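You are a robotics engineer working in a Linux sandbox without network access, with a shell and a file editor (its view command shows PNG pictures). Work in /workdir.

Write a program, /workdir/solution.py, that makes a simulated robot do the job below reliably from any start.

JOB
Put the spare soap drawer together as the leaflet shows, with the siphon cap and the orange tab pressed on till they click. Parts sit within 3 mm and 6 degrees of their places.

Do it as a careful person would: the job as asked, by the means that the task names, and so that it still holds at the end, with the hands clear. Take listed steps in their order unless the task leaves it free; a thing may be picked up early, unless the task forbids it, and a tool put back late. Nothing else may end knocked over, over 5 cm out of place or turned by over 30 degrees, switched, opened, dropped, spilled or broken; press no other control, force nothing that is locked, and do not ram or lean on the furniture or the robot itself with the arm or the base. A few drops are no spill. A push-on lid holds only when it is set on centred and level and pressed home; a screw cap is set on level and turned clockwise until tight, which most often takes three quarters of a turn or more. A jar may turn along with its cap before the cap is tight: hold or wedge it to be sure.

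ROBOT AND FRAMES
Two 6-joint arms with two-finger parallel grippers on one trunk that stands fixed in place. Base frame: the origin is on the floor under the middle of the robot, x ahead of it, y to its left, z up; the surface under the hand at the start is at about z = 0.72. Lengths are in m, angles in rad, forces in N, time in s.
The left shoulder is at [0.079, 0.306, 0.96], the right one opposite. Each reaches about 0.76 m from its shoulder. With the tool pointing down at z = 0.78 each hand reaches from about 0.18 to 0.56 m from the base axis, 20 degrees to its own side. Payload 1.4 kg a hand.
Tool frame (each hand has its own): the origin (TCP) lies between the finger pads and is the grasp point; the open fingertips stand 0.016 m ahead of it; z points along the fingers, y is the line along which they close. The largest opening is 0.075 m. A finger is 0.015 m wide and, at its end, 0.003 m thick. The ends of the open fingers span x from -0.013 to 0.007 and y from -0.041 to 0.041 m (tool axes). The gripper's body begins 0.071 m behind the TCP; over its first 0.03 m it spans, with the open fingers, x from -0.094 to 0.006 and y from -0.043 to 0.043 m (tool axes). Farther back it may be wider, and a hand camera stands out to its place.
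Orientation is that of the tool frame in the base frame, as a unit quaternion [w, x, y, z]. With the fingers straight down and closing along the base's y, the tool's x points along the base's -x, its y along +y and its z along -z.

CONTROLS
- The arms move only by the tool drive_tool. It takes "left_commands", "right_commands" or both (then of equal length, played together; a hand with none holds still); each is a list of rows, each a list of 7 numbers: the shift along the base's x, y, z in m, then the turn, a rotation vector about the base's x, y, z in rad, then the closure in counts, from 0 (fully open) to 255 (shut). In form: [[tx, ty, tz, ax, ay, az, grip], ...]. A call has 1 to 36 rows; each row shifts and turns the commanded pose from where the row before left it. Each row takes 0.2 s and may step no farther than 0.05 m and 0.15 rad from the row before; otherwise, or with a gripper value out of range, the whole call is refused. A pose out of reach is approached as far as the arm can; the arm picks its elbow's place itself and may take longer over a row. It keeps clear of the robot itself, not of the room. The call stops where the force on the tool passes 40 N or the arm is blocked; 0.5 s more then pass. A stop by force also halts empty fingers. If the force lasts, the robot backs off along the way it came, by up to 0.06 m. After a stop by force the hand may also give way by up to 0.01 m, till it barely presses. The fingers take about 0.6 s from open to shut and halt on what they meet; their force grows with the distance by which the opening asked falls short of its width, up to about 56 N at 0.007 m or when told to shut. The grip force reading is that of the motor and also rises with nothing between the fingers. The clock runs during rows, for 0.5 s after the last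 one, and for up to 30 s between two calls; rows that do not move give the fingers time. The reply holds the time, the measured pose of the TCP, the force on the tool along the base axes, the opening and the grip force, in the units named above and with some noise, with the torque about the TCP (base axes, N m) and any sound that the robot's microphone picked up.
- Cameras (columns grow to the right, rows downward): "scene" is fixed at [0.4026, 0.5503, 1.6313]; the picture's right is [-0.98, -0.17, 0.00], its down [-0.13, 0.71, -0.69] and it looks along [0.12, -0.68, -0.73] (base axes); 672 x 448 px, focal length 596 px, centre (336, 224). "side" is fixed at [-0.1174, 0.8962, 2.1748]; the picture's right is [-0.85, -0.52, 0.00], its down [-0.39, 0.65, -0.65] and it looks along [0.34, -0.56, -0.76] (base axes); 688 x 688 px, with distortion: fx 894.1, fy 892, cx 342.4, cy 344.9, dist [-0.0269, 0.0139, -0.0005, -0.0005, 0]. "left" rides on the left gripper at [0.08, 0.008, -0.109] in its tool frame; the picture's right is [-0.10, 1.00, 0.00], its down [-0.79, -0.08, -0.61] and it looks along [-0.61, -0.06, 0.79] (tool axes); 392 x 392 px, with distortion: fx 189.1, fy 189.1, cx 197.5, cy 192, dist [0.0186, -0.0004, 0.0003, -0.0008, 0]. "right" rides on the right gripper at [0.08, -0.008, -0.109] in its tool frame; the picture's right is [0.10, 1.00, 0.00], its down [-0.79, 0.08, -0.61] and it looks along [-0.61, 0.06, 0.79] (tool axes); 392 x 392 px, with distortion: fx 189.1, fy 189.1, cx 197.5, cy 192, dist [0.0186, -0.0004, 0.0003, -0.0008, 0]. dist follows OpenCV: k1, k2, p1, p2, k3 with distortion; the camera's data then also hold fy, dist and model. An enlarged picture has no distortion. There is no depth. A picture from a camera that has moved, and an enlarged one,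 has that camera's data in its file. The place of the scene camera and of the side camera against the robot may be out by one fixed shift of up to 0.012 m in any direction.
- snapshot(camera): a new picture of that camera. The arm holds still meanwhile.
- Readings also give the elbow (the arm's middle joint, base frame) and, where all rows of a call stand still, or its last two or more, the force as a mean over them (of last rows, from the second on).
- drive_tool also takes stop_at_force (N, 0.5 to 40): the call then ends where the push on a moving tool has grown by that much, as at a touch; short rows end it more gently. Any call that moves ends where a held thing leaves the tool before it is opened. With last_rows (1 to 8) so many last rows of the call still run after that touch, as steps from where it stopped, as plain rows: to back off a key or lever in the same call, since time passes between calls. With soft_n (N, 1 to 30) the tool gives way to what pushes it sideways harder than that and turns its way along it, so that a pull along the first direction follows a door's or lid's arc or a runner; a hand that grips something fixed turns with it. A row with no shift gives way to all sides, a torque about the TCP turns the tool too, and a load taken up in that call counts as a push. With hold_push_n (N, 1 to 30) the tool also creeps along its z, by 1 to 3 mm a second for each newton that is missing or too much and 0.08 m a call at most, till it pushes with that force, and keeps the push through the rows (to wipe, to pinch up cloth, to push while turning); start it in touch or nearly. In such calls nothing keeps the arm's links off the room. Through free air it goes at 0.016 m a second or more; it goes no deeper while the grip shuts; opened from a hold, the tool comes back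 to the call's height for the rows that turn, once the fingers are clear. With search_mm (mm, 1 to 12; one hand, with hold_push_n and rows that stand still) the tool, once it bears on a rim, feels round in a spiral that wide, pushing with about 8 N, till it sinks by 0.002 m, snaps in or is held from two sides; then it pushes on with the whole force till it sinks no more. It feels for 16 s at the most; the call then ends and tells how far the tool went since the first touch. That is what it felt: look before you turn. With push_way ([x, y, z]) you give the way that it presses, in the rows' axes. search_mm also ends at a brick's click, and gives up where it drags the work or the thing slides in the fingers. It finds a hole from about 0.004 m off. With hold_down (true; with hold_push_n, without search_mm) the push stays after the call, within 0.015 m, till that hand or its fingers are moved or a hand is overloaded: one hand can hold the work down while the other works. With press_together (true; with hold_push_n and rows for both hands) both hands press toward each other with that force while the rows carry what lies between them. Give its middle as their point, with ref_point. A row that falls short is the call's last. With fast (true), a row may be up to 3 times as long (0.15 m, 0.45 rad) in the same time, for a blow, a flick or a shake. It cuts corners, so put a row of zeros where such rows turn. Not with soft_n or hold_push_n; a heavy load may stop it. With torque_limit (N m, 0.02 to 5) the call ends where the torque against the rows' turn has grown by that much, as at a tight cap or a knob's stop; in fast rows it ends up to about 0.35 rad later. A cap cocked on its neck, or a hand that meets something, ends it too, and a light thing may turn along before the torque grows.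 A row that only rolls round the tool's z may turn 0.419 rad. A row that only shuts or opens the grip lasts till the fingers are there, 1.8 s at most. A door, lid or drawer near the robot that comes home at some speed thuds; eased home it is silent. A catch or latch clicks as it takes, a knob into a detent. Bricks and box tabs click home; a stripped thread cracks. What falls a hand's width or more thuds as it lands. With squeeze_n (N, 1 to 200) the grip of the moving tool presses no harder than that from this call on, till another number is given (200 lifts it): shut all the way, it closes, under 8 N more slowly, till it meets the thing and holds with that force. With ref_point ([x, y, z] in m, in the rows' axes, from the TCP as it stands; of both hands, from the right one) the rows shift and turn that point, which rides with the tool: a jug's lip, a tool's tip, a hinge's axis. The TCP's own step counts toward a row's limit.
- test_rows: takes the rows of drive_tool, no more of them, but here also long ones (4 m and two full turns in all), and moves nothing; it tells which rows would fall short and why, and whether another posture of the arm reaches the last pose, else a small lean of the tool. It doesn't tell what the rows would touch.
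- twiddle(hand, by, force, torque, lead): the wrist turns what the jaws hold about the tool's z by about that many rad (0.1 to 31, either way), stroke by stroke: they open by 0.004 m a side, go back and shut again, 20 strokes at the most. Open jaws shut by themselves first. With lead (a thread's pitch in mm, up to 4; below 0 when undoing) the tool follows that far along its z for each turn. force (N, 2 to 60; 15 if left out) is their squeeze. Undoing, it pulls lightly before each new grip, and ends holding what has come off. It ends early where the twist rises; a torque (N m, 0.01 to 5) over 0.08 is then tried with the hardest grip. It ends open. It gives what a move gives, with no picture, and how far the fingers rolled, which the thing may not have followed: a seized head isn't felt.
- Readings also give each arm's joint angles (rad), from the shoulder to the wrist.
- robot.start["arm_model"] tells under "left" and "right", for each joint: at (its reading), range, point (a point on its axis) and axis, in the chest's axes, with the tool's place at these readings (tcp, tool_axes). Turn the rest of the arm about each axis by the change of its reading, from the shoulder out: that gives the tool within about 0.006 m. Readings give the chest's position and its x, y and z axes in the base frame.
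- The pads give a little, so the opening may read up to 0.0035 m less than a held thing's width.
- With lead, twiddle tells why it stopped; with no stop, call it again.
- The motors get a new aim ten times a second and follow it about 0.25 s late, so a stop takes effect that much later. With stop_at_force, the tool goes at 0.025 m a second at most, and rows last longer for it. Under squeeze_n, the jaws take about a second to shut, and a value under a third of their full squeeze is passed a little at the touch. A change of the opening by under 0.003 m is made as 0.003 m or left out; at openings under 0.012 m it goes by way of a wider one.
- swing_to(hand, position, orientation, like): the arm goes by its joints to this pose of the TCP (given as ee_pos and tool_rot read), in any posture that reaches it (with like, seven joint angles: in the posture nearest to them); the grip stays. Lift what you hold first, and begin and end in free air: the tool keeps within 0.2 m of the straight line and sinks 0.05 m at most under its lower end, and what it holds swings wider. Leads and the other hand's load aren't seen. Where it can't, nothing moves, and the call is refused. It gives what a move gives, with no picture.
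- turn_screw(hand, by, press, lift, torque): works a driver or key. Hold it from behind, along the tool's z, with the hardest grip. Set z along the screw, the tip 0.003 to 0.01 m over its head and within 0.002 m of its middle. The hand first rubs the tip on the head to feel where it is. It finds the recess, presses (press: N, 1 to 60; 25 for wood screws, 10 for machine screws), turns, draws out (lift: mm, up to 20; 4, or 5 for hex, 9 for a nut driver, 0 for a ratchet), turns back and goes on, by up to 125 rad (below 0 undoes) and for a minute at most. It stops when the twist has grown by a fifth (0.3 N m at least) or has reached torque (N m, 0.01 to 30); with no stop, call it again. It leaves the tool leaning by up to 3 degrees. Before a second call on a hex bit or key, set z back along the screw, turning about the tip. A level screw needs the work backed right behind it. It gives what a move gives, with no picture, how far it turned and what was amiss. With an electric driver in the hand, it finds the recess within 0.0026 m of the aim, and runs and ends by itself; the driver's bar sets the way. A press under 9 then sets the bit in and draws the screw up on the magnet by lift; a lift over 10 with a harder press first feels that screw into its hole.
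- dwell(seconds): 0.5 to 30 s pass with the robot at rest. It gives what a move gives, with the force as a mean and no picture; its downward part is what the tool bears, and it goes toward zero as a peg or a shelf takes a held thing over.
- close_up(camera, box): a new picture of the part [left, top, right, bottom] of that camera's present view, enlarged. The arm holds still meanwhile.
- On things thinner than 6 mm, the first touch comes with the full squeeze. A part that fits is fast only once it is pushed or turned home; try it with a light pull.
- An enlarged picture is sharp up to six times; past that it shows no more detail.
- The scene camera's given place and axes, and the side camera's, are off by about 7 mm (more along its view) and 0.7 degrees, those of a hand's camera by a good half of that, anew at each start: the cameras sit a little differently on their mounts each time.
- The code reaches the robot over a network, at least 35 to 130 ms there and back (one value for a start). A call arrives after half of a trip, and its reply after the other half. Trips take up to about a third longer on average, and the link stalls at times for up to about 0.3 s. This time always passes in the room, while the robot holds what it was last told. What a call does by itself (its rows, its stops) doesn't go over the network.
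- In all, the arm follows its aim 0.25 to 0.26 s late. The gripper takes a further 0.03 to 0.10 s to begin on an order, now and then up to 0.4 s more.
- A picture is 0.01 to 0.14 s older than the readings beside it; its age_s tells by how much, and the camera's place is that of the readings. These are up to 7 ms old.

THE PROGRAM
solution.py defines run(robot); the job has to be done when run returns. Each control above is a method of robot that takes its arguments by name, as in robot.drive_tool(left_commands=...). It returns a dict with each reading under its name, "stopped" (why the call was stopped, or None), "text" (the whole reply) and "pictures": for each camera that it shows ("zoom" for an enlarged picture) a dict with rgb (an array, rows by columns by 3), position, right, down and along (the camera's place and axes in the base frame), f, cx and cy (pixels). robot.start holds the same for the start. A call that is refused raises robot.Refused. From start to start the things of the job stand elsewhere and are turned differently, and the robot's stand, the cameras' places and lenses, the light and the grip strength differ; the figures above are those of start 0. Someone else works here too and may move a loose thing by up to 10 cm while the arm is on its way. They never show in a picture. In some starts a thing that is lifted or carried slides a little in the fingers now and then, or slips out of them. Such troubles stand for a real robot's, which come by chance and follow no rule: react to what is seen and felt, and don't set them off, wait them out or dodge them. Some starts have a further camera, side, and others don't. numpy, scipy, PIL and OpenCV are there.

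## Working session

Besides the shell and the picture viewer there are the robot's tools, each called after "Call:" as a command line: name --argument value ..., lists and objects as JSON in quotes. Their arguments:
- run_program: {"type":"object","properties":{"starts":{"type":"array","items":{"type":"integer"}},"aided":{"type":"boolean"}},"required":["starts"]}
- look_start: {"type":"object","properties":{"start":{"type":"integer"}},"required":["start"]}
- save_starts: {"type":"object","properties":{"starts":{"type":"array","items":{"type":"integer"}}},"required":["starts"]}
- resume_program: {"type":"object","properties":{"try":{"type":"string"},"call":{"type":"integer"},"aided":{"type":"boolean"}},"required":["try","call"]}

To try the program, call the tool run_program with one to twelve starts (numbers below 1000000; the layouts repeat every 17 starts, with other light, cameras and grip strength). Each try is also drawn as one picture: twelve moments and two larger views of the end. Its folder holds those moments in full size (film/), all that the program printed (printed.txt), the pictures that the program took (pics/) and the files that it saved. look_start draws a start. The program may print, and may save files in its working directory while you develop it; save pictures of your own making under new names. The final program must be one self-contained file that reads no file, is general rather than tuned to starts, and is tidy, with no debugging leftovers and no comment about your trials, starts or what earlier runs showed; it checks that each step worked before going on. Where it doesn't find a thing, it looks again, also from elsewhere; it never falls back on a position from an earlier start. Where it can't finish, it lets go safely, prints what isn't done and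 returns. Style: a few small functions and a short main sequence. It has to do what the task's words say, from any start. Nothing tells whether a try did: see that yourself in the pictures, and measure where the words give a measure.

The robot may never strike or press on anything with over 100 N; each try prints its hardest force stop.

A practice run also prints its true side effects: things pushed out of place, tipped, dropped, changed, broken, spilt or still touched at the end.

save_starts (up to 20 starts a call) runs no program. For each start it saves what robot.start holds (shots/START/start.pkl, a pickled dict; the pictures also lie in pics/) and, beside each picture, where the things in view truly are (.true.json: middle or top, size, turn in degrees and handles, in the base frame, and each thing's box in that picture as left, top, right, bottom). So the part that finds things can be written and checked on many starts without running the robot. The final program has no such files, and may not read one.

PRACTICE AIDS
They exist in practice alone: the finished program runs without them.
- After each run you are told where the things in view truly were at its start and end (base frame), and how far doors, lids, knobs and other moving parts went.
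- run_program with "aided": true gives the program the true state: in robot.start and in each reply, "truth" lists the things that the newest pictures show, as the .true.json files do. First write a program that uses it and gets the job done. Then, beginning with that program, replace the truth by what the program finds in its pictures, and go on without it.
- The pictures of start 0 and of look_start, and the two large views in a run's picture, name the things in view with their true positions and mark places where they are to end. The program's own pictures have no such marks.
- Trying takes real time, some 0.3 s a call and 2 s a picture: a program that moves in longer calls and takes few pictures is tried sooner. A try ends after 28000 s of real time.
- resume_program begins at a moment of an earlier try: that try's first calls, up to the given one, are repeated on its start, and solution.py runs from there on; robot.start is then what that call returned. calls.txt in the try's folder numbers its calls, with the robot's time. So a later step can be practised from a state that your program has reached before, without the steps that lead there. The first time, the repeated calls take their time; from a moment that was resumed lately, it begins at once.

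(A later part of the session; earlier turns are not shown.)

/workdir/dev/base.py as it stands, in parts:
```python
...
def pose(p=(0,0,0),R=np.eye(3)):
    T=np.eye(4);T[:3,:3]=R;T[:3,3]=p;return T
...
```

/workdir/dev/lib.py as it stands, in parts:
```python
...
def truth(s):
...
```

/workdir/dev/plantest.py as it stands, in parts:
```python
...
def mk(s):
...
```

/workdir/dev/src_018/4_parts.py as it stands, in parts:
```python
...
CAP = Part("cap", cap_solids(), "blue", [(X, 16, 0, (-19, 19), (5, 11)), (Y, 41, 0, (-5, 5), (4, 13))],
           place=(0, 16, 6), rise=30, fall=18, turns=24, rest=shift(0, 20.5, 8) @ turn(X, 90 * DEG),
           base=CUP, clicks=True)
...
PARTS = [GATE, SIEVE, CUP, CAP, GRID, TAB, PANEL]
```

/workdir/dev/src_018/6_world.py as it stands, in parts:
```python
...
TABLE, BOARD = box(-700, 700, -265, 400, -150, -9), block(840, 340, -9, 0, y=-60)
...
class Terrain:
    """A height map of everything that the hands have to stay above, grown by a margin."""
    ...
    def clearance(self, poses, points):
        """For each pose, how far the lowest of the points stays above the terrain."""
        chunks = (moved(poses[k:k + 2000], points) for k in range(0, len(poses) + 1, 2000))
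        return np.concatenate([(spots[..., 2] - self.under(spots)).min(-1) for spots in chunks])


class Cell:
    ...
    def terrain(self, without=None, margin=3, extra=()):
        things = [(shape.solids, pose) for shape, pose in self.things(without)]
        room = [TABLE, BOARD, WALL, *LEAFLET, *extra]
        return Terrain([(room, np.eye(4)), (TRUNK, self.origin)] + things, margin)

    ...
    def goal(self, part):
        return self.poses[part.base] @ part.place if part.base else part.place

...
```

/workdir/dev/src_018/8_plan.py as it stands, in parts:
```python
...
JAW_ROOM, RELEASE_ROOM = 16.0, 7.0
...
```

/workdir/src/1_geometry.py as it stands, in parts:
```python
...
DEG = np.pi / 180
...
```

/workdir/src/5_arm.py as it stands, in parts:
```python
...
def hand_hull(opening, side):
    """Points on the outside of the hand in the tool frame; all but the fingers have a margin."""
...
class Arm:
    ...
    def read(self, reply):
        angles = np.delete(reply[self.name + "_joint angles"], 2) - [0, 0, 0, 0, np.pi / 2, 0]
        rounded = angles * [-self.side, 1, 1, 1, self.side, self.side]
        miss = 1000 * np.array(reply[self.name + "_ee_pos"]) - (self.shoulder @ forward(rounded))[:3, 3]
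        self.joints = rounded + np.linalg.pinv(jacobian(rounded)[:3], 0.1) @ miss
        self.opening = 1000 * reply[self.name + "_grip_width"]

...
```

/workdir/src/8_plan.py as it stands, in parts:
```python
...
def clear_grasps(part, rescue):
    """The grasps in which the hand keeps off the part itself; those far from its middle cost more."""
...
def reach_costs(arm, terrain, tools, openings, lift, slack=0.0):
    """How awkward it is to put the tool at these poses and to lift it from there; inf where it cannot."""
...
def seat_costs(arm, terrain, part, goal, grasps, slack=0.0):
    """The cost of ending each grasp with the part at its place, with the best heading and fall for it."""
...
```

```bash
cd /workdir && cat src/9_work.py dev/debug.py build.sh dev/plantest.py /tmp/b.py
```

```text
# ---------------------------------------------------------------- measuring

GRIP_FORCE = 30
HELD, STEADY = (5, 5, 5, 0.1, 0.1, 0.1), (1, 1, 1, 0.005, 0.005, 0.005)


def anchor(cell, camera, pictures):
    """Ties a camera, and with it its arm, to the drawer body again."""
    views = [cell.view(camera, picture) for picture in pictures]
    if camera in cell.cameras:
        seen = fit(BODY, np.eye(4), views, 1.5, STEADY)
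        if seen.score > 0.6:
            cell.cameras[camera] = inv(seen.pose) @ cell.cameras[camera]
        return
    arm = cell.arms[camera == "right"]
    seen = fit(BODY, np.eye(4), views, 1.5, AS_SEEN)
    if seen.score < 0.75:
        guesses = along_sight(views[0], BODY, np.eye(4), (-6, 0, 6), (-2, 0, 2))
        seen = max(seen, search(BODY, guesses, views, 12, AS_SEEN, level=False, tries=3), key=evidence)
    if seen.score > 0.6 and seen.count > 150:
        arm.learn(inv(seen.pose) @ arm.tool())


def views_at_body(cell, arm, part, pose):
    """New views of a part at the drawer body from all cameras, each tied to the body."""
    near = surround(part.shape, pose, 20)
    pictures = {camera: [cell.shoot(camera, np.vstack([near, BODY.corners]))] for camera in cell.cameras
                if cell.sees(camera, part.shape, pose) > 0.15}
    pictures[arm.name] = [cell.shoot(arm.name), cell.shoot(arm.name, near)]
    for camera in pictures:
        anchor(cell, camera, pictures[camera])
    views = [cell.view(camera, shots[-1]) for camera, shots in reversed(pictures.items())]
    if part.base:
        seen = fit(part.base.shape, cell.poses[part.base], views, 1.0, STEADY)
        cell.poses[part.base] = seen.pose if seen.score > 0.55 else cell.poses[part.base]
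    return views


def measure_load(arm, views):
    """Finds how the part sits in the fingers, also after it slid or swung in them."""
    shape, tool = arm.part.shape, arm.tool()
    seen = refine(shape, tool @ arm.held, views, HELD)
    if seen.score < GOOD_SCORE:
        pads = tool @ shift(z=PAD_SPOT)
        guesses = [pads @ turn(Y, angle * DEG) @ inv(pads) @ tool @ arm.held for angle in range(-40, 41, 5)]
        seen = max(seen, search(shape, guesses, views, 15, HELD, level=False), key=evidence)
    if seen.score < 0.45:
        raise Trouble(f"the {arm.part.name} is not to be seen in the hand")
    arm.held = inv(tool) @ seen.pose
    return seen.pose


def misfit(cell, part):
    """The twist from the part's place to where it is."""
    twists = gap(cell.goal(part) @ part.symmetries, cell.poses[part])
    return twists[norm(twists[:, 3:], axis=1).argmin()]


# ---------------------------------------------------------------- handling

def sight(cell, arm, part, pose, radius):
    """The part's pose as the hand sees it, if it sees enough of it."""
    if cell.sees(arm.name, part.shape, pose) < 0.3:
        return pose
    view = cell.look(arm.name, surround(part.shape, pose, radius + 5))
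    seen = search(part.shape, [spun(part.shape, pose, a * DEG) for a in (-4, 0, 4)], [view], radius, AS_SEEN)
    if seen.score < 0.5 or norm(gap(pose, seen.pose)[3:]) > 15 * DEG:
        del cell.poses[part]
        raise Trouble(f"the {part.name} is not where it was")
    return seen.pose


def pick(cell, part, step):
    arm, pose = step.arm, cell.poses[part]
    cell.travel(arm, pose @ step.grasp)
    arm.grip(step.width + JAW_ROOM)
    if audit(cell):
        raise Trouble("something was moved meanwhile")
    arm.glide(shift(z=30) @ sight(cell, arm, part, pose, 12) @ step.grasp)
    pose = sight(cell, arm, part, pose, 12)
    for attempt in range(4):
        tool = pose @ step.grasp
        arm.glide(shift(z=7) @ tool, 5)
        arm.glide(tool, 2, free=False)
        arm.sink_to(tool[2, 3], 1.0)
        pose = sight(cell, arm, part, pose, 4)
        miss = (inv(arm.tool()) @ pose @ step.grasp @ shift(z=PAD_SPOT))[:3, 3] - PAD_SPOT * Z
        if (abs(miss) < np.array([1.5, 3, 1.2]) * (1 + attempt / 3)).all():
            break
    arm.grip(0, GRIP_FORCE)
    if abs(arm.opening + 1.5 - step.width) > 4:
        arm.grip(step.width + JAW_ROOM)
        del cell.poses[part]
        raise Trouble(f"the fingers did not close on the {part.name} as planned")
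    arm.part, arm.held, arm.width = part, inv(arm.tool()) @ pose, step.width
    del cell.poses[part]
    arm.glide(shift(z=25) @ arm.tool(), 4, free=False)
    measure_load(arm, [cell.look(arm.name, surround(part.shape, arm.tool() @ arm.held, 10))])


def let_go(cell, arm):
    """Opens the fingers as far as there is room and draws them straight up."""
    terrain, tool, part = cell.terrain(margin=2), arm.tool(), arm.part
    openings = [round(min(75, arm.width + room)) for room in (18, 14, 10, RELEASE_ROOM)]
    rooms = [terrain.clearance(tool[None], hand_hull(opening, arm.side))[0] for opening in openings]
    cell.poses[part], arm.part = tool @ arm.held, None
    arm.grip(openings[np.argmax(np.minimum(rooms, 0))])
    arm.glide(shift(z=35) @ arm.tool(), 4)


def set_down(cell, arm, spot):
    """Stands the held part on the board, choosing another spot if the grip no longer suits this one."""
    part, grasp = arm.part, inv(arm.held)
    spots = np.concatenate([spot[None], free_spots(cell, part)])
    costs = reach_costs(arm, cell.terrain(), spots @ grasp, arm.width + RELEASE_ROOM, 25, slack=3)
    spot = spots[np.argmin(costs + np.minimum(norm(gap(spot, spots)[:, :3], axis=1), 10))]
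    cell.travel(arm, spot @ grasp)
    if audit(cell) or costs.min() == np.inf:
        raise Trouble(f"there is no room to set the {part.name} down")
    measure_load(arm, [cell.look(arm.name, surround(part.shape, arm.tool() @ arm.held, 10))])
    tool = spot @ inv(arm.held)
    arm.glide(shift(z=10) @ tool, 5)
    arm.glide(tool, 2, free=False)
    arm.sink_to(tool[2, 3] - 4, 1.0)
    let_go(cell, arm)
    cell.poses[part] = spot
    cell.poses[part] = sight(cell, arm, part, spot, 10)


def enter(cell, arm, heading):
    """Lines the held part up over its place and starts it in, until pictures show that it has entered."""
    part = arm.part
    for attempt in range(20):
        pose = measure_load(arm, views_at_body(cell, arm, part, arm.tool() @ arm.held))
        entry = shift(z=part.rise) @ cell.goal(part) @ heading
        height = gap(entry, pose)[2]
        if height < -min(5.5, 0.55 * part.rise):
            return
        target = arm.solve(part.outset @ entry @ inv(arm.held))
        slopes, tolerance = arm.slopes(target, arm.held) * part.levers[:, None], 0.6 + 0.05 * attempt
        above = height - part.outset[2, 3]
        if not 0.5 < above < 9 or arm.drop_miss(target, slopes) > 1.3 * tolerance:
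            if not 0.5 < above < 15:
                arm.glide(shift(z=12) @ arm.tool(target), 4, free=above > 0)
            arm.line_up(target, slopes, 4, tolerance)
            continue
        tool, depth = entry @ inv(arm.held), min(9, part.rise + 1)
        if part.outset[2, 3]:
            arm.drop(tool[2, 3] + 4, free=False)
        arm.sink_to(tool[2, 3] - depth, 2)
        if arm.tool()[2, 3] > tool[2, 3] - depth + 3:
            arm.bear(3, arm.held, wiggle=1)
    raise Trouble(f"the {part.name} does not go in")


def seat(cell, arm, heading, fall):
    """Carries the held part to its place, lowers it as far as the fingers have room, and lets go."""
    part = arm.part
    cell.travel(arm, shift(z=part.rise) @ part.outset @ cell.goal(part) @ heading @ inv(arm.held))
    enter(cell, arm, heading)
    tool = shift(z=fall) @ cell.goal(part) @ heading @ inv(arm.held)
    for _ in range(3):
        if arm.tool()[2, 3] > tool[2, 3] + 2 + 2 * part.clicks:
            arm.glide(tool, 3, free=False)
        if arm.tool()[2, 3] > tool[2, 3] + 4 + 2 * part.clicks:
            arm.bear(3, arm.held, wiggle=1)
    let_go(cell, arm)
    check_seat(cell, arm, part)


def check_seat(cell, arm, part):
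    """Finds where a part has come to rest, between where it was left and its place."""
    left_at, down = cell.poses[part], misfit(cell, part)
    views = views_at_body(cell, arm, part, nudged(left_at, -down / 2))
    starts = [nudged(left_at, -share * down) for share in np.linspace(0, 1, 2 + int(abs(down[2]) / 3))]
    seen = max((fit(part.shape, start, views, 2, HELD) for start in starts), key=evidence)
    if seen.score < 0.5:
        del cell.poses[part]
        raise Trouble(f"the {part.name} is not to be seen at its place")
    cell.poses[part] = seen.pose


def deliver(cell, arm, spot=None):
    """Takes the held part to its place or, if a spot is given or the grip does not suit, to the board."""
    part, grasp = arm.part, Grasps(inv(arm.held)[None], np.array([arm.width]), 0)
    (cost,), (heading,), (fall,) = seat_costs(arm, cell.terrain(), part, cell.goal(part), grasp, slack=3)
    if spot is None and cost < np.inf:
        seat(cell, arm, heading, fall)
    else:
        set_down(cell, arm, part.rest if spot is None else spot)


def press(cell, part):
    """Bears on the part's top with shut fingers, harder and harder until it clicks or is down."""
    arm, tool, tip = plan_press(cell, part)
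    cell.travel(arm, tool)
    arm.grip(0, GRIP_FORCE)
    arm.glide(shift(z=14) @ tool, 5)
    anchor(cell, arm.name, [cell.shoot(arm.name)])
    target = arm.solve(tool)
    arm.line_up(target, arm.slopes(target, tip) * np.c_[[1, 1, 1, 3, 3, 3]], 4, 1.0)
    arm.sink_to(tool[2, 3] - 4, 1.0)
    heard = arm.clicks
    for force in (6, 12, 18, 23, 27, 30) if part.clicks else (4,):
        if arm.clicks == heard:
            arm.bear(force, tip, wiggle=not part.clicks)
    if arm.clicks > heard:
        cell.clicked.add(part)
    arm.glide(shift(z=35) @ tool, 4)
    check_seat(cell, arm, part)


# ---------------------------------------------------------------- the job

def is_home(cell, part):
    miss = misfit(cell, part)
    return norm(miss[:3]) < 2 and norm(miss[3:]) < 4 * DEG and (part in cell.clicked or not part.clicks)


def has_entered(cell, part):
    miss = misfit(cell, part)
    return norm(miss[:2]) < 4 and miss[2] < part.rise - 1.5 and norm(miss[3:]) < 12 * DEG


def advance(cell, part):
    """Takes the next step with a part, whatever state it is in."""
    for arm in cell.arms:
        if arm.part:
            return deliver(cell, arm)
    audit(cell)
    if has_entered(cell, part):
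        return press(cell, part)
    if part.two_faced and part not in cell.known_heading:
        check_heading(cell, part)
    step = plan_step(cell, part)
    pick(cell, part, step)
    deliver(cell, step.arm, step.spot)


def install(cell, part):
    for _ in range(12):
        try:
            advance(cell, part)
        except Trouble as trouble:
            print(f"Trying again: {trouble}.")
        if part in cell.poses and is_home(cell, part):
            cell.done.append(part)
            return
    raise Trouble(f"the {part.name} could not be put in its place")


def run(robot):
    cell = Cell(robot)
    try:
        for arm in cell.arms:
            arm.go(PARKED)
        find_body(cell)
        for arm in cell.arms:
            calibrate(cell, arm)
        for part in PARTS:
            install(cell, part)
    except Trouble as trouble:
        print(f"Stopped: {trouble}. Not done:", ", ".join(p.name for p in PARTS if p not in cell.done))
    for arm in cell.arms:
        cell.park(arm)
import pickle as _pk, time as _tm, sys as _sys, traceback as _tb
np.set_printoptions(precision=2,suppress=True,linewidth=190)
_N=[0];_G={}
def _gam(i): return (255*(i/255.)**.7).astype(np.uint8)
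def _draw(v,sh,T,text):
    im=_gam(v.picture['rgb']).copy();v=View(v.picture,v.pose,v.screens)
    for u in v.project(moved(T,seen_edges(v,sh,T)[0]))-.5: cv2.circle(im,(int(u[0]*16),int(u[1]*16)),10,(255,0,0),-1,cv2.LINE_AA,4)
    cv2.putText(im,text,(4,14),0,.45,(255,255,0),1);return im
def _name(sh): return next((p.name for p in PARTS if p.shape is sh),'body' if sh is BODY else 'fingers')
def _g(a,b): return np.round(gap(a,b)*np.repeat([1,1/DEG],3),1)
def _log(*a): print('[%d]'%_G.get('calls',0),*a)
def _wrapfit(fname):
    f=globals()[fname]
    def w(shape,pose,views,*a,**k):
        top=not _G.get('in');_G['in']=True
        try: r=f(shape,pose,views,*a,**k)
        finally:
            if top: _G['in']=False
        if top:
            _N[0]+=1;p0=pose[0] if fname=='search' else pose;who=_sys._getframe(1).f_code.co_name;who=_sys._getframe(2).f_code.co_name if who[0]=='<' else who
            _log('#%d'%_N[0],who,fname,_name(shape),'%.2f'%r.score,r.count,_g(p0,r.pose))
            ims=[_draw(v,shape,r.pose,'%d %s %s %.2f'%(_N[0],who,_name(shape),r.score)) for v in views]
            if ims:
                h=max(i.shape[0] for i in ims);cv2.imwrite('f%03d.jpg'%_N[0],np.hstack([np.pad(i,((0,h-i.shape[0]),(0,0),(0,0))) for i in ims])[...,::-1],[1,90])
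        return r
    globals()[fname]=w
_wrapfit('fit');_wrapfit('search');_wrapfit('refine')
def _trace(owner,name,show=None):
    f=getattr(owner,name) if owner else globals()[name]
    def w(*a,**k):
        try: r=f(*a,**k)
        except Trouble as e: _log(name,'TROUBLE',e);raise
        _log(name,show(r,*a) if show else '');return r
    setattr(owner,name,w) if owner else globals().__setitem__(name,w)
class _Robot:
    def __init__(s,r): 
        s.r=r;s.start=r.start;s.Refused=r.Refused
        for t in r.start.get('truth') or []: _G.setdefault('truth',{})[t['name'].split()[-1]]=t
    def __getattr__(s,n):
        def call(**k):
            _G['calls']=_G.get('calls',0)+1;r=getattr(s.r,n)(**k)
            for t in r.get('truth') or []: _G.setdefault('truth',{})[t['name'].split()[-1]]=t
            if n=='drive_tool':
                odd=[l for l in r['text'].split('\n') if not l.startswith(('clock','left_','right_','chest','left joints','right joints','stops so far'))]
                if odd: _log('TEXT',odd)
            return r
        return call
def _vs(cell,part,pose):
    t=_G.get('truth',{}).get(part.name);b=_G.get('truth',{}).get('body')
    mid=moved(pose,part.shape.middle);yaw=np.arctan2(*(pose[1::-1,2] if part is CAP else pose[1::-1,0]))/DEG
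    if not t or not b: return mid,round(yaw,1)
    B=shift(*1000*np.array(b['centre'][:2]),729)@turn(Z,b['yaw']*DEG)
    return mid,'err',mid-moved(inv(B),1000*np.array(t['centre'])),round((yaw-t['yaw']+b['yaw']+90)%360-90,1)
_learn=Arm.learn
def _l(s,tool):
    before=s.tool();_learn(s,tool);_log('learn',s.name,_g(before,tool))
Arm.learn=_l
_run=run
def run(robot):
    t=_tm.time()
    import builtins;P=builtins.print;f=open('log.txt','w')
    def p(*a):
        P(*a,file=f);f.flush()
        if not str(a[0]).startswith('[') and not _G.get('quiet'): P(*a)
    globals()['print']=p
    try: _run(_Robot(robot))
    finally: print('real %.0f s, %d calls'%(_tm.time()-t,_G.get('calls',0)))
def _top(name,show=None):
    f=globals()[name]
    def w(*a,**k):
        _log('>>',name,*[x.name for x in a if isinstance(x,(Part,Arm))])
        r=f(*a,**k)
        if show: _log('<<',name,*show(r,*a))
        return r
    globals()[name]=w
def _tilt(T): return round(float(np.arccos(np.clip(-T[2,2],-1,1))/DEG))
_top('plan_step',lambda r,c,p:(r.arm.name,'tilt',_tilt(c.poses[p]@r.grasp),'w',r.width,'cost %.1f'%r.cost,None if r.spot is None else r.spot[:3,3],'q',r.arm.solve(c.poses[p]@r.grasp)))
_top('find',lambda r,c,p:(p.name,*_vs(c,p,c.poses[p])))
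for _n in('pick','set_down','seat','press','check_heading','let_go'): _top(_n)
_top('check_seat',lambda r,c,a,p:(p.name,'MISFIT',np.round(misfit(c,p)*np.repeat([1,1/DEG],3),1)))
_ml=measure_load
def measure_load(arm,views):
    h=arm.held;r=_ml(arm,views);c=_G['cell'];p=arm.part;tw=gap(shift(z=p.rise)@c.goal(p)@p.symmetries,r)*np.repeat([1,1/DEG],3)
    _log('LOAD',p.name,'dheld',_g(h,arm.held),'vs entry',np.round(tw[norm(tw[:,3:],axis=1).argmin()],1),'open %.1f'%arm.opening);return r
_ci=Cell.__init__
def _c(s,r): _G['cell']=s;_ci(s,r)
Cell.__init__=_c
def _arm(name,show):
    f=getattr(Arm,name)
    def w(s,*a,**k):
        n=_G.get('calls',0);T=s.tool();r=f(s,*a,**k);_log(' ',name,'calls',_G.get('calls',0)-n,*show(s,T,*a,**k));return r
    setattr(Arm,name,w)
_arm('glide',lambda s,T,pose,*a,**k:('by',_g(T,pose)[:3],'miss',_g(pose,s.tool())))
_arm('line_up',lambda s,T,t,sl,h,tol:('miss %.2f'%s.drop_miss(t,sl),'h %.1f'%(s.tool()[2,3]-s.tool(t)[2,3]),'q',s.joints))
_arm('sink_to',lambda s,T,h,tol:('by %.1f short %.1f'%(h-T[2,3],s.tool()[2,3]-h),))
_arm('bear',lambda s,T,f,*a,**k:(f,'moved',_g(T,s.tool())))
_arm('grip',lambda s,T,o,*a:(o,'->%.1f'%s.opening))
#!/bin/bash
cd /workdir; python3 - "$@" <<'P'
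import glob,sys
fs=sorted(glob.glob('src/*.py'))+sys.argv[1:]
open('solution.py','w').write('\n\n'.join(open(f).read() for f in fs))
P
exec(open('/workdir/dev/lib.py').read())
def mk(s):
    class R: start=globals()['start'](s)
    B,P,_=truth(s);cell=Cell(R);cell.origin=inv(B)
    for a in cell.arms: a.stand_at(inv(B))
    for p in PARTS:
        if p.name in P:
            T=P[p.name]
            if p is CAP: T=max([T@turn(Z,k*np.pi/2) for k in range(4)],key=lambda T:T[2,1])
            cell.poses[p]=T
    return cell
def chain(cell,p):
    d='';t=time.time()
    try:
        for k in range(5):
            st=plan_step(cell,p);tool=cell.poses[p]@st.grasp
            d+='%s%d%s'%(st.arm.name[0],np.arccos(-tool[2,2].clip(-1,1))/DEG,'S' if st.skew else '')
            if st.spot is None: break
            cell.poses[p]=st.spot;d+='>'
        c,h,f=seat_costs(st.arm,cell.terrain(p),p,cell.goal(p),Grasps(st.grasp[None],np.array([st.width]),0))
        d+=' c%.1f f%d'%(st.cost,f[0])
    except Trouble as e: d+=' FAIL'
    return p.name+':'+d+' %.0fs'%(time.time()-t)
exec(open('/workdir/dev/plantest.py').read())
for s in map(int,sys.argv[1:]):
    cell=mk(s);o=[]
    for p in PARTS:
        if p in cell.poses: o.append(chain(cell,p))
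        cell.poses[p]=cell.goal(p)
    print(s,*o,sep=' | ')
print([len(clear_grasps(p,False).costs) for p in PARTS])
```

```bash
cd /workdir && cat dev/lib.py dev/show.py; ls; ls runs; ls runs/018_start3 | head -30; git log --oneline | head; cp /tmp/b.py dev/planall.py
```

```text
import glob,pickle,json,time,sys,os
for _f in sorted(glob.glob('/workdir/src/*.py')): exec(compile(open(_f).read(),_f,'exec'))
np.set_printoptions(precision=2,suppress=True,linewidth=190)
def montage(ims,name='/workdir/m1.png',n=3,k=1):
    h=max(i.shape[0] for i in ims);w=max(i.shape[1] for i in ims);m=(len(ims)+n-1)//n
    M=np.zeros((h*m,w*n,3),np.uint8)
    for j,i in enumerate(ims): M[j//n*h:j//n*h+i.shape[0],j%n*w:j%n*w+i.shape[1]]=i
    cv2.imwrite(name,cv2.resize(M[...,::-1],None,fx=k,fy=k,interpolation=cv2.INTER_AREA if k<1 else cv2.INTER_CUBIC))
def gam(i,g=.7): return (255*(i/255.)**g).astype(np.uint8)
def draw(v,items,k=1,col=(255,0,0),text=None):
    im=cv2.resize(gam(v.picture['rgb']),None,fx=k,fy=k,interpolation=cv2.INTER_CUBIC)
    for sh,T in items:
        for u in v.project(moved(T,seen_edges(v,sh,T)[0]))*k-.5: cv2.circle(im,(int(u[0]*16),int(u[1]*16)),12,col,-1,cv2.LINE_AA,4)
    if text: cv2.putText(im,text,(4,16),0,.5,(255,255,0),1)
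    return im
def truth(s):
    d={}
    for f in glob.glob(f'/workdir/shots/{s}/pics/*.true.json'):
        for t in json.load(open(f))['things']: d[t['name'].split()[-1]]=t
    g=d['gate'];B=shift(*g['centre'][:2]*np.array([1e3,1e3]),729)@turn(Z,g['yaw']*DEG)@shift(170,-220.5)@turn(Z,-90*DEG)
    if 'body' in d: B[:2,3]=np.array(d['body']['centre'][:2])*1e3
    out={}
    for k,t in d.items():
        if k in('gate','sieve','cup','cap','grid','tab','panel'):
            T=shift(t['centre'][0]*1e3,t['centre'][1]*1e3,729)@turn(Z,t['yaw']*DEG)
            if k=='panel': T=T@shift(0,-3)
            if k=='cap': T=T@shift(0,0,t['centre'][2]*1e3-729)@turn(Y,90*DEG)@shift(0,0,-20.5)
            out[k]=inv(B)@T
    return B,out,d
def start(s): return pickle.load(open(f'/workdir/shots/{s}/start.pkl','rb'))
def pic(path):
    d=json.load(open(path+'.json'));d['rgb']=cv2.imread(path+'.png')[...,::-1].copy();return d
import sys,cv2,numpy as np,glob
d='/workdir/runs/'+sys.argv[1];k=1;W=1600;ns=[]
for a in sys.argv[2:]:
    if a.startswith('k='): k=float(a[2:])
    else: ns.append(a)
ims=[cv2.imread('%s/f%03d.jpg'%(d,int(n))) if n.isdigit() else cv2.imread(glob.glob(d+'/'+n)[0]) for n in ns]
ims=[cv2.resize(i,None,fx=k,fy=k,interpolation=cv2.INTER_AREA if k<1 else cv2.INTER_CUBIC) for i in ims]
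W=max(W,max(i.shape[1] for i in ims));rows=[[]]
for i in ims:
    if sum(j.shape[1] for j in rows[-1])+i.shape[1]>W: rows.append([])
    rows[-1].append(i)
R=[np.hstack([np.pad(i,((0,max(j.shape[0] for j in r)-i.shape[0]),(0,0),(0,0))) for i in r]) for r in rows];W=max(r.shape[1] for r in R)
cv2.imwrite('/workdir/m1.png',np.vstack([np.pad(r,((0,0),(0,W-r.shape[1]),(0,0))) for r in R]))
build.sh
dev
kin0.py
m1.png
m2.png
m3.png
pics
runs
shots
showtruth.py
solution.py
src
start0
002_start4
003_start4
004_start12
004_start14
004_start16
004_start2
004_start3
004_start5
005_start5
006_start3
006_start9
007_start9
008_start3
008_start9
009_start3
009_start9
010_start3
010_start9
011_start3
011_start9
012_start9
013_start3
013_start9
014_start1
014_start5
015_start1
015_start5
016_start1
016_start10
017_start0
017_start1
017_start2
017_start3
017_start4
017_start5
017_start6
017_start7
017_start8
018_start15
018_start3
calls.txt
f001.jpg
f002.jpg
f003.jpg
f004.jpg
f005.jpg
f006.jpg
f007.jpg
f008.jpg
f009.jpg
f010.jpg
f011.jpg
f012.jpg
f013.jpg
f014.jpg
f015.jpg
f016.jpg
f017.jpg
f018.jpg
f019.jpg
f020.jpg
f021.jpg
f022.jpg
f023.jpg
f024.jpg
f025.jpg
f026.jpg
f027.jpg
f028.jpg
f029.jpgbash: git: command not found
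```

View /workdir/start0/pics/000_scene.png

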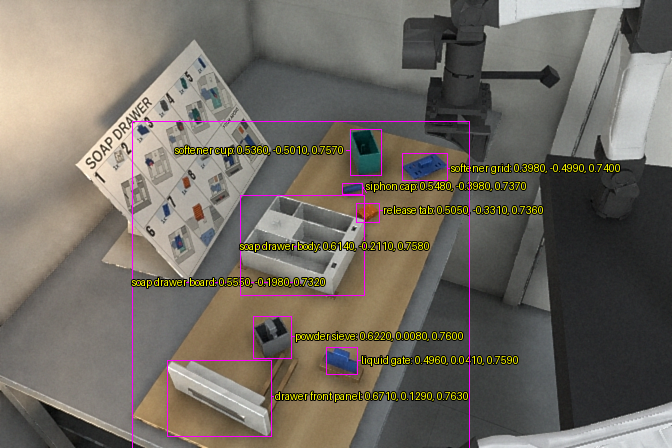

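```bash
cd /workdir && cp -r src dev/src_ctx4_begin && (python3 dev/planall.py 0 1 2 3 4 5 6 7 8 > /tmp/a1.txt & python3 dev/planall.py 9 10 11 12 13 14 15 16 > /tmp/a2.txt; wait; cat /tmp/a1.txt /tmp/a2.txt)
```

```text
0 | gate:r36 c2.1 f0 1s | sieve:r41 c2.7 f6 1s | cup:r18 c2.1 f12 1s | cap: FAIL 6s | grid:r18 c1.5 f0 1s | tab:r36 c2.5 f0 1s | panel:l45>r6 c2.3 f0 0s
1 | gate:l57 c2.5 f0 0s | sieve: FAIL 1s | cup:r54 c2.6 f12 0s | cap:r27 c4.3 f18 8s | grid:r57 c2.0 f0 0s | tab: FAIL 1s | panel:l51 c3.0 f0 0s
2 | gate:r50 c2.4 f0 0s | sieve:l63 c5.7 f27 0s | cup:r23 c2.2 f12 0s | cap: FAIL 10s | grid:r23 c1.6 f0 0s | tab:r42 c2.8 f0 0s | panel:r63 c3.1 f0 0s
3 | gate:l27 c1.3 f0 1s | sieve:l0>r32 c2.4 f0 2s | cup:r17 c2.4 f12 0s | cap:r21 c5.8 f18 6s | grid:r14 c1.5 f0 0s | tab:r35 c2.5 f0 0s | panel:l5 c2.3 f0 0s
4 | gate:l23 c1.3 f0 1s | sieve:l42 c4.5 f9 0s | cup:r44 c2.4 f9 0s | cap:r17>l80 c4.3 f18 16s | grid:r41 c1.9 f0 0s | tab:l27 c2.3 f0 0s | panel:l6 c2.3 f0 0s
5 | gate:l65 c2.8 f0 0s | sieve:r62 c5.5 f27 0s | cup:l65 c2.9 f9 0s | cap: FAIL 9s | grid:r41 c1.9 f0 0s | tab: FAIL 1s | panel:l48 c3.0 f0 0s
6 | gate:l36 c2.1 f0 1s | sieve:r32 c2.6 f0 1s | cup:r14 c2.1 f12 0s | cap:r32 c4.5 f18 6s | grid:r8 c1.5 f0 0s | tab:r42 c2.8 f0 0s | panel:l8 c4.0 f0 0s
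7 | gate:l36 c2.1 f0 0s | sieve:l59 c4.4 f18 0s | cup:r44 c2.5 f9 0s | cap:l42 c5.5 f15 9s | grid:l30 c1.7 f0 0s | tab:r17>l50 c2.7 f3 1s | panel:l8 c4.0 f0 0s
8 | gate:r50 c2.4 f0 0s | sieve:l36>r50 c2.7 f0 1s | cup:r0>r30 c2.2 f9 1s | cap: FAIL 10s | grid:r27 c1.6 f0 0s | tab:r48 c2.7 f3 0s | panel:l32>r15 c2.6 f0 0s
[12933, 6616, 7938, 13718, 2536, 23480, 1358]
9 | gate:l30 c2.1 f0 1s | sieve:r50 c2.7 f0 1s | cup:r8>l23 c2.2 f12 1s | cap: FAIL 8s | grid:r32 c1.7 f0 1s | tab:l41 c2.6 f0 1s | panel:l8 c2.3 f0 0s
10 | gate:l24 c1.7 f0 1s | sieve:l50 c3.3 f0 1s | cup:r0>r14 c2.1 f12 1s | cap: FAIL 8s | grid:r15 c1.6 f0 0s | tab:r30 c2.4 f0 0s | panel:l6 c2.4 f0 0s
11 | gate:r50 c2.4 f0 0s | sieve:l54>r41 c2.7 f6 0s | cup:r23 c2.2 f12 0s | cap:r0>r35 c4.4 f15 13s | grid:r21 c1.6 f0 0s | tab:r41 c2.6 f0 0s | panel:r68 c4.2 f0 0s
12 | gate:l35 c1.5 f0 1s | sieve:l50 c2.7 f0 0s | cup:r11>l21 c2.2 f12 1s | cap:r23 c4.9 f18 7s | grid:r26 c1.6 f0 0s | tab:l47 c2.8 f0 0s | panel:l5 c2.3 f0 0s
13 | gate:r50 c3.0 f0 0s | sieve:r50 c2.7 f0 0s | cup:r29 c2.6 f12 0s | cap: FAIL 8s | grid:r30 c1.7 f0 0s | tab:r50 c2.7 f3 0s | panel:l72 c3.9 f3 0s
14 | gate:r50 c2.4 f0 0s | sieve:r50 c2.7 f0 0s | cup:r30 c2.2 f9 0s | cap: FAIL 6s | grid:r27 c1.7 f0 0s | tab:r44 c2.5 f3 0s | panel:r68 c4.5 f0 0s
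15 | gate:l15 c1.2 f0 1s | sieve:l45 c2.2 f0 0s | cup:r26 c2.2 f12 0s | cap:r23 c5.5 f18 6s | grid:r27 c2.1 f0 0s | tab:l41 c2.6 f0 0s | panel:l6 c2.3 f0 0s
16 | gate:l21 c1.6 f0 1s | sieve:l44 c2.7 f3 1s | cup:r30 c2.2 f9 0s | cap:r23S c5.0 f18 8s | grid:r27 c1.6 f0 0s | tab:r54 c5.9 f0 0s | panel:l5 c3.8 f0 0s
[12933, 6616, 7938, 13718, 2536, 23480, 1358]
```

```bash
cd /workdir && cat > /tmp/c.py <<'E'
exec(open('/workdir/dev/plantest.py').read())
for s in range(17):
    B,P,d=truth(s)
    print(s,'body',B[:2,3].round(),round(np.arctan2(B[1,0],B[0,0])/DEG),*['%s(%d,%d|%d)'%(k,d[k]['centre'][0]*1e3,d[k]['centre'][1]*1e3,d[k]['yaw']) for k in P])
E
python3 /tmp/c.py
```

```text
0 body [ 614. -211.] -103 gate(496,41|-13) sieve(622,8|-51) cup(536,-501|-158) grid(398,-499|130) panel(671,129|162) cap(548,-398|24) tab(505,-331|-41)
1 body [684.  24.] -85 gate(495,229|5) sieve(592,152|-20) cup(523,-101|-70) grid(544,-372|-125) panel(479,118|-69) cap(446,-13|133) tab(508,-282|-140)
2 body [580. -55.] -101 gate(456,194|-11) sieve(657,250|99) cup(528,-263|-5) grid(380,-420|-88) panel(616,77|-176) cap(467,-193|63) tab(335,-158|93)
3 body [520.   7.] -87 gate(339,218|3) sieve(275,325|-174) cup(429,-156|32) grid(323,-337|96) panel(471,258|78) cap(440,-368|20) tab(330,-89|159)
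4 body [549. 127.] -81 gate(347,318|9) sieve(295,393|-63) cup(554,-282|-163) grid(438,-281|136) panel(525,363|82) cap(594,-164|-7) tab(537,-31|36)
5 body [674. -29.] -77 gate(459,148|13) sieve(506,30|-54) cup(454,-52|-169) grid(541,-409|154) panel(541,238|-77) cap(744,-268|51) tab(617,-160|64)
6 body [528. -59.] -97 gate(387,181|-7) sieve(539,91|-51) cup(430,-404|-36) grid(262,-397|-174) panel(566,231|102) cap(374,-140|-40) tab(287,-70|66)
7 body [617.  74.] -81 gate(413,263|9) sieve(452,143|84) cup(522,-299|-148) grid(438,-60|-142) panel(584,273|-106) cap(466,34|-160) tab(593,-191|52)
8 body [610. -63.] -95 gate(460,171|-5) sieve(635,273|-141) cup(452,-299|118) grid(553,-339|-14) panel(647,144|177) cap(372,-458|-104) tab(426,-71|-20)
9 body [572.  29.] -93 gate(415,258|-3) sieve(448,173|-42) cup(551,-233|119) grid(431,-285|100) panel(542,272|69) cap(537,137|-109) tab(399,-14|179)
10 body [520. -29.] -100 gate(389,216|-10) sieve(367,314|-63) cup(453,-217|62) grid(277,-425|71) panel(522,282|100) cap(379,109|-59) tab(346,-130|139)
11 body [ 622. -160.] -103 gate(506,93|-13) sieve(704,108|55) cup(507,-324|-96) grid(416,-424|-68) panel(640,99|-104) cap(454,-121|-128) tab(531,-443|-124)
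12 body [547.  40.] -87 gate(366,251|3) sieve(327,352|-144) cup(542,-142|76) grid(524,-310|-162) panel(510,352|106) cap(359,-40|93) tab(310,57|91)
13 body [ 639. -109.] -102 gate(519,142|-12) sieve(503,13|-113) cup(472,-232|-175) grid(511,-456|92) panel(554,298|18) cap(551,54|162) tab(426,-76|-98)
14 body [ 651. -159.] -94 gate(497,73|-4) sieve(455,-45|117) cup(577,-447|-98) grid(594,-378|86) panel(517,219|-165) cap(628,-323|24) tab(399,-372|-124)
15 body [519.  70.] -78 gate(308,251|12) sieve(347,425|23) cup(387,-76|9) grid(572,-167|-172) panel(484,267|87) cap(408,-185|36) tab(509,-75|-75)
16 body [537.  38.] -94 gate(383,269|-4) sieve(410,351|-56) cup(502,-182|-17) grid(389,-347|155) panel(435,207|173) cap(393,-76|5) tab(292,-62|90)
```

```bash
cd /workdir && cat > /tmp/c.py <<'E'
exec(open('/workdir/dev/plantest.py').read())
for s in (0,9,10):
    cell=mk(s)
    for p in PARTS[:3]: cell.poses[p]=cell.goal(p)
    part=CAP;pose,terrain=cell.poses[part],cell.terrain(without=part)
    g=clear_grasps(part,False)
    t=time.time();seats=np.array([seat_costs(arm, terrain, part, cell.goal(part), g)[0] for arm in cell.arms]);print('t',time.time()-t)
    picks=np.array([reach_costs(arm, terrain, pose@g.poses, g.widths + JAW_ROOM, 35) for arm in cell.arms])
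    print(s,np.isfinite(seats).sum(1),np.isfinite(picks).sum(1))
    ang=np.round(np.arctan2(g.poses[:,1,2],-g.poses[:,2,2])/DEG);up=np.sign(g.poses[:,2,0])
    for k in (0,1):
        ok=np.isfinite(seats[k]);print('seat',k,sorted(set(zip(ang[ok],up[ok]))).__repr__().replace('np.float64','').replace('.0','').replace('(','').replace(')',''))
    r=part.rests[0];cl=Terrain([([BOARD],np.eye(4))]).clearance(r@g.poses,hand_hull(32,1))
    ok=(cl>1.7)&(g.widths<20);print('rest',sorted(set(zip(ang[ok],up[ok]))).__repr__().replace('np.float64','').replace('.0','').replace('(','').replace(')',''))
    print((ok&np.isfinite(seats)).sum(1))
E
python3 /tmp/c.py
```

```text
t 4.022597312927246
0 [ 14 646] [  0 409]
seat 0 [-72, -1, -69, -1, 69, -1, 72, -1]
seat 1 [-72, -1, -69, -1, -66, -1, -63, -1, -60, -1, -57, -1, -54, -1, -51, -1, -48, -1, -45, -1, -42, -1, -39, -1, -39, 1, -36, -1, -36, 1, -33, -1, -33, 1, -30, -1, -30, 1, -27, -1, -27, 1, -24, -1, -24, 1, -21, -1, -21, 1, -18, -1, -18, 1, -15, -1, -15, 1, -12, 1, -9, 1, -6, 1, 6, 1, 9, 1, 12, 1, 15, -1, 15, 1, 18, -1, 18, 1, 21, -1, 21, 1, 24, -1, 24, 1, 27, -1, 27, 1, 30, -1, 30, 1, 33, -1, 33, 1, 36, -1, 36, 1, 39, -1, 39, 1, 42, -1, 45, -1, 48, -1, 51, -1, 54, -1, 57, -1, 60, -1, 63, -1, 66, -1, 69, -1, 72, -1]
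rest [-177, -1, -174, -1, -171, -1, -168, -1, -165, -1, -162, -1, -159, -1, -156, -1, -153, -1, -150, -1, -147, -1, -144, -1, -141, -1, -138, -1, -135, -1, -132, -1, -132, 1, -129, -1, -129, 1, -126, -1, -126, 1, -123, -1, -123, 1, -120, -1, -120, 1, -117, -1, -117, 1, -114, -1, -114, 1, -111, -1, -111, 1, -108, -1, -108, 1, -105, -1, -105, 1, -102, -1, -102, 1, -99, -1, -99, 1, -96, -1, -96, 1, -93, -1, -93, 1, -90, -1, -90, 1, -87, -1, -87, 1, -84, -1, -84, 1, -81, -1, -81, 1, -78, -1, -78, 1, -75, -1, -75, 1, -72, -1, -72, 1, -69, -1, -69, 1, -66, -1, -66, 1, -63, -1, -63, 1, -60, -1, -60, 1, -57, -1, -57, 1, -54, -1, -54, 1, -51, 1, -48, 1, -45, 1, -42, 1, -39, 1]
[ 2 14]
t 6.956457614898682
9 [454 320] [10  0]
seat 0 [-72, -1, -69, -1, -66, -1, -63, -1, -60, -1, -57, -1, -54, -1, -51, -1, -48, -1, -45, -1, -42, -1, -39, -1, -39, 1, -36, -1, -36, 1, -33, -1, -33, 1, -30, -1, -30, 1, -27, -1, -27, 1, -24, -1, -24, 1, -21, -1, -21, 1, 21, -1, 21, 1, 24, -1, 24, 1, 27, -1, 27, 1, 30, -1, 30, 1, 33, -1, 33, 1, 36, -1, 36, 1, 39, -1, 39, 1, 42, -1, 45, -1, 48, -1, 51, -1, 54, -1, 57, -1, 60, -1, 63, -1, 66, -1, 69, -1, 72, -1]
seat 1 [-72, -1, -69, -1, -66, -1, -63, -1, -60, -1, -57, -1, -54, -1, -51, -1, -48, -1, -45, -1, -42, -1, -39, -1, -36, -1, -33, -1, -30, -1, -27, -1, 27, -1, 30, -1, 33, -1, 36, -1, 39, -1, 42, -1, 45, -1, 48, -1, 51, -1, 54, -1, 57, -1, 60, -1, 63, -1, 66, -1, 69, -1, 72, -1]
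rest [-177, -1, -174, -1, -171, -1, -168, -1, -165, -1, -162, -1, -159, -1, -156, -1, -153, -1, -150, -1, -147, -1, -144, -1, -141, -1, -138, -1, -135, -1, -132, -1, -132, 1, -129, -1, -129, 1, -126, -1, -126, 1, -123, -1, -123, 1, -120, -1, -120, 1, -117, -1, -117, 1, -114, -1, -114, 1, -111, -1, -111, 1, -108, -1, -108, 1, -105, -1, -105, 1, -102, -1, -102, 1, -99, -1, -99, 1, -96, -1, -96, 1, -93, -1, -93, 1, -90, -1, -90, 1, -87, -1, -87, 1, -84, -1, -84, 1, -81, -1, -81, 1, -78, -1, -78, 1, -75, -1, -75, 1, -72, -1, -72, 1, -69, -1, -69, 1, -66, -1, -66, 1, -63, -1, -63, 1, -60, -1, -60, 1, -57, -1, -57, 1, -54, -1, -54, 1, -51, 1, -48, 1, -45, 1, -42, 1, -39, 1]
[14 13]
t 5.72040057182312
10 [586 852] [874 323]
seat 0 [-72, -1, -69, -1, -66, -1, -63, -1, -60, -1, -57, -1, -54, -1, -51, -1, -48, -1, -45, -1, -42, -1, -39, -1, -39, 1, -36, -1, -36, 1, -33, -1, -33, 1, -30, -1, -30, 1, -27, -1, -27, 1, -24, -1, -24, 1, -21, -1, -21, 1, -18, -1, -18, 1, -15, 1, -12, 1, -9, 1, 9, 1, 12, 1, 15, 1, 18, -1, 18, 1, 21, -1, 21, 1, 24, -1, 24, 1, 27, -1, 27, 1, 30, -1, 30, 1, 33, -1, 33, 1, 36, -1, 36, 1, 39, -1, 39, 1, 42, -1, 45, -1, 48, -1, 51, -1, 54, -1, 57, -1, 60, -1, 63, -1, 66, -1, 69, -1, 72, -1]
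seat 1 [-72, -1, -69, -1, -66, -1, -63, -1, -60, -1, -57, -1, -54, -1, -51, -1, -48, -1, -45, -1, -42, -1, -39, -1, -36, -1, -36, 1, -33, -1, -33, 1, -30, -1, -30, 1, -27, -1, -27, 1, -24, -1, -24, 1, -21, -1, -21, 1, -18, -1, -18, 1, -15, -1, -15, 1, -12, -1, -12, 1, -9, -1, -9, 1, -6, -1, -6, 1, -3, -1, -3, 1, -0, -1, -0, 1, 3, -1, 3, 1, 6, -1, 6, 1, 9, -1, 9, 1, 12, -1, 12, 1, 15, -1, 15, 1, 18, -1, 18, 1, 21, -1, 21, 1, 24, -1, 24, 1, 27, -1, 27, 1, 30, -1, 30, 1, 33, -1, 33, 1, 36, -1, 36, 1, 39, -1, 42, -1, 45, -1, 48, -1, 51, -1, 54, -1, 57, -1, 60, -1, 63, -1, 66, -1, 69, -1, 72, -1]
rest [-177, -1, -174, -1, -171, -1, -168, -1, -165, -1, -162, -1, -159, -1, -156, -1, -153, -1, -150, -1, -147, -1, -144, -1, -141, -1, -138, -1, -135, -1, -132, -1, -132, 1, -129, -1, -129, 1, -126, -1, -126, 1, -123, -1, -123, 1, -120, -1, -120, 1, -117, -1, -117, 1, -114, -1, -114, 1, -111, -1, -111, 1, -108, -1, -108, 1, -105, -1, -105, 1, -102, -1, -102, 1, -99, -1, -99, 1, -96, -1, -96, 1, -93, -1, -93, 1, -90, -1, -90, 1, -87, -1, -87, 1, -84, -1, -84, 1, -81, -1, -81, 1, -78, -1, -78, 1, -75, -1, -75, 1, -72, -1, -72, 1, -69, -1, -69, 1, -66, -1, -66, 1, -63, -1, -63, 1, -60, -1, -60, 1, -57, -1, -57, 1, -54, -1, -54, 1, -51, 1, -48, 1, -45, 1, -42, 1, -39, 1]
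[14 14]
```

```bash
cd /workdir && python3 -c "
import json
d=json.load(open('shots/1/pics/000_scene.true.json'))
print({k:v for k,v in d.items() if k!='things'})
for t in d['things']: print(t)
"; ls runs/018_start3 | grep -v '^f[0-9]'; cat runs/018_start3/printed.txt | tail -5; ls pics | head -30
```

```text
{'time_s': 0.0}
{'name': 'liquid gate', 'centre': [0.495, 0.229, 0.759], 'size': [0.054, 0.012, 0.061], 'yaw': 5.0, 'tilt': 0, 'foot_top_z': [0.729, 0.79], 'box': [231, 357, 262, 383]}
{'name': 'powder sieve', 'centre': [0.592, 0.152, 0.76], 'size': [0.041, 0.05, 0.063], 'yaw': -20.0, 'tilt': 0, 'foot_top_z': [0.729, 0.792], 'box': [213, 287, 252, 329]}
{'name': 'softener cup', 'centre': [0.523, -0.101, 0.757], 'size': [0.049, 0.09, 0.056], 'yaw': -70.0, 'tilt': 0, 'foot_top_z': [0.729, 0.785], 'box': [319, 204, 372, 250]}
{'name': 'softener grid', 'centre': [0.544, -0.372, 0.74], 'size': [0.049, 0.09, 0.022], 'yaw': -125.0, 'tilt': 0, 'foot_top_z': [0.729, 0.751], 'box': [389, 126, 427, 162]}
{'name': 'drawer front panel', 'centre': [0.479, 0.118, 0.763], 'size': [0.18, 0.034, 0.068], 'yaw': -69.0, 'tilt': 0, 'foot_top_z': [0.729, 0.797], 'box': [273, 271, 318, 382]}
{'name': 'siphon cap', 'centre': [0.446, -0.013, 0.733], 'size': [0.016, 0.016, 0.041], 'yaw': 133.0, 'tilt': 73, 'foot_top_z': [0.717, 0.749], 'box': [342, 278, 365, 296]}
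{'name': 'release tab', 'centre': [0.508, -0.282, 0.736], 'size': [0.028, 0.038, 0.014], 'yaw': -140.0, 'tilt': 0, 'foot_top_z': [0.729, 0.743], 'box': [393, 168, 409, 187]}
{'name': 'door', 'centre': [-0.107, -0.692, 0.999], 'handles': [[-0.385, -0.638, 0.978]], 'moves': 'turns', 'axis': [0.0, 0.0, -1.0], 'pivot': [0.281, -0.632, 1.0], 'now': 0.0, 'shut_open': [0.0, 100.0], 'box': [501, 0, 672, 298]}
calls.txt
film.png
log.txt
printed.txt
solution.py
```

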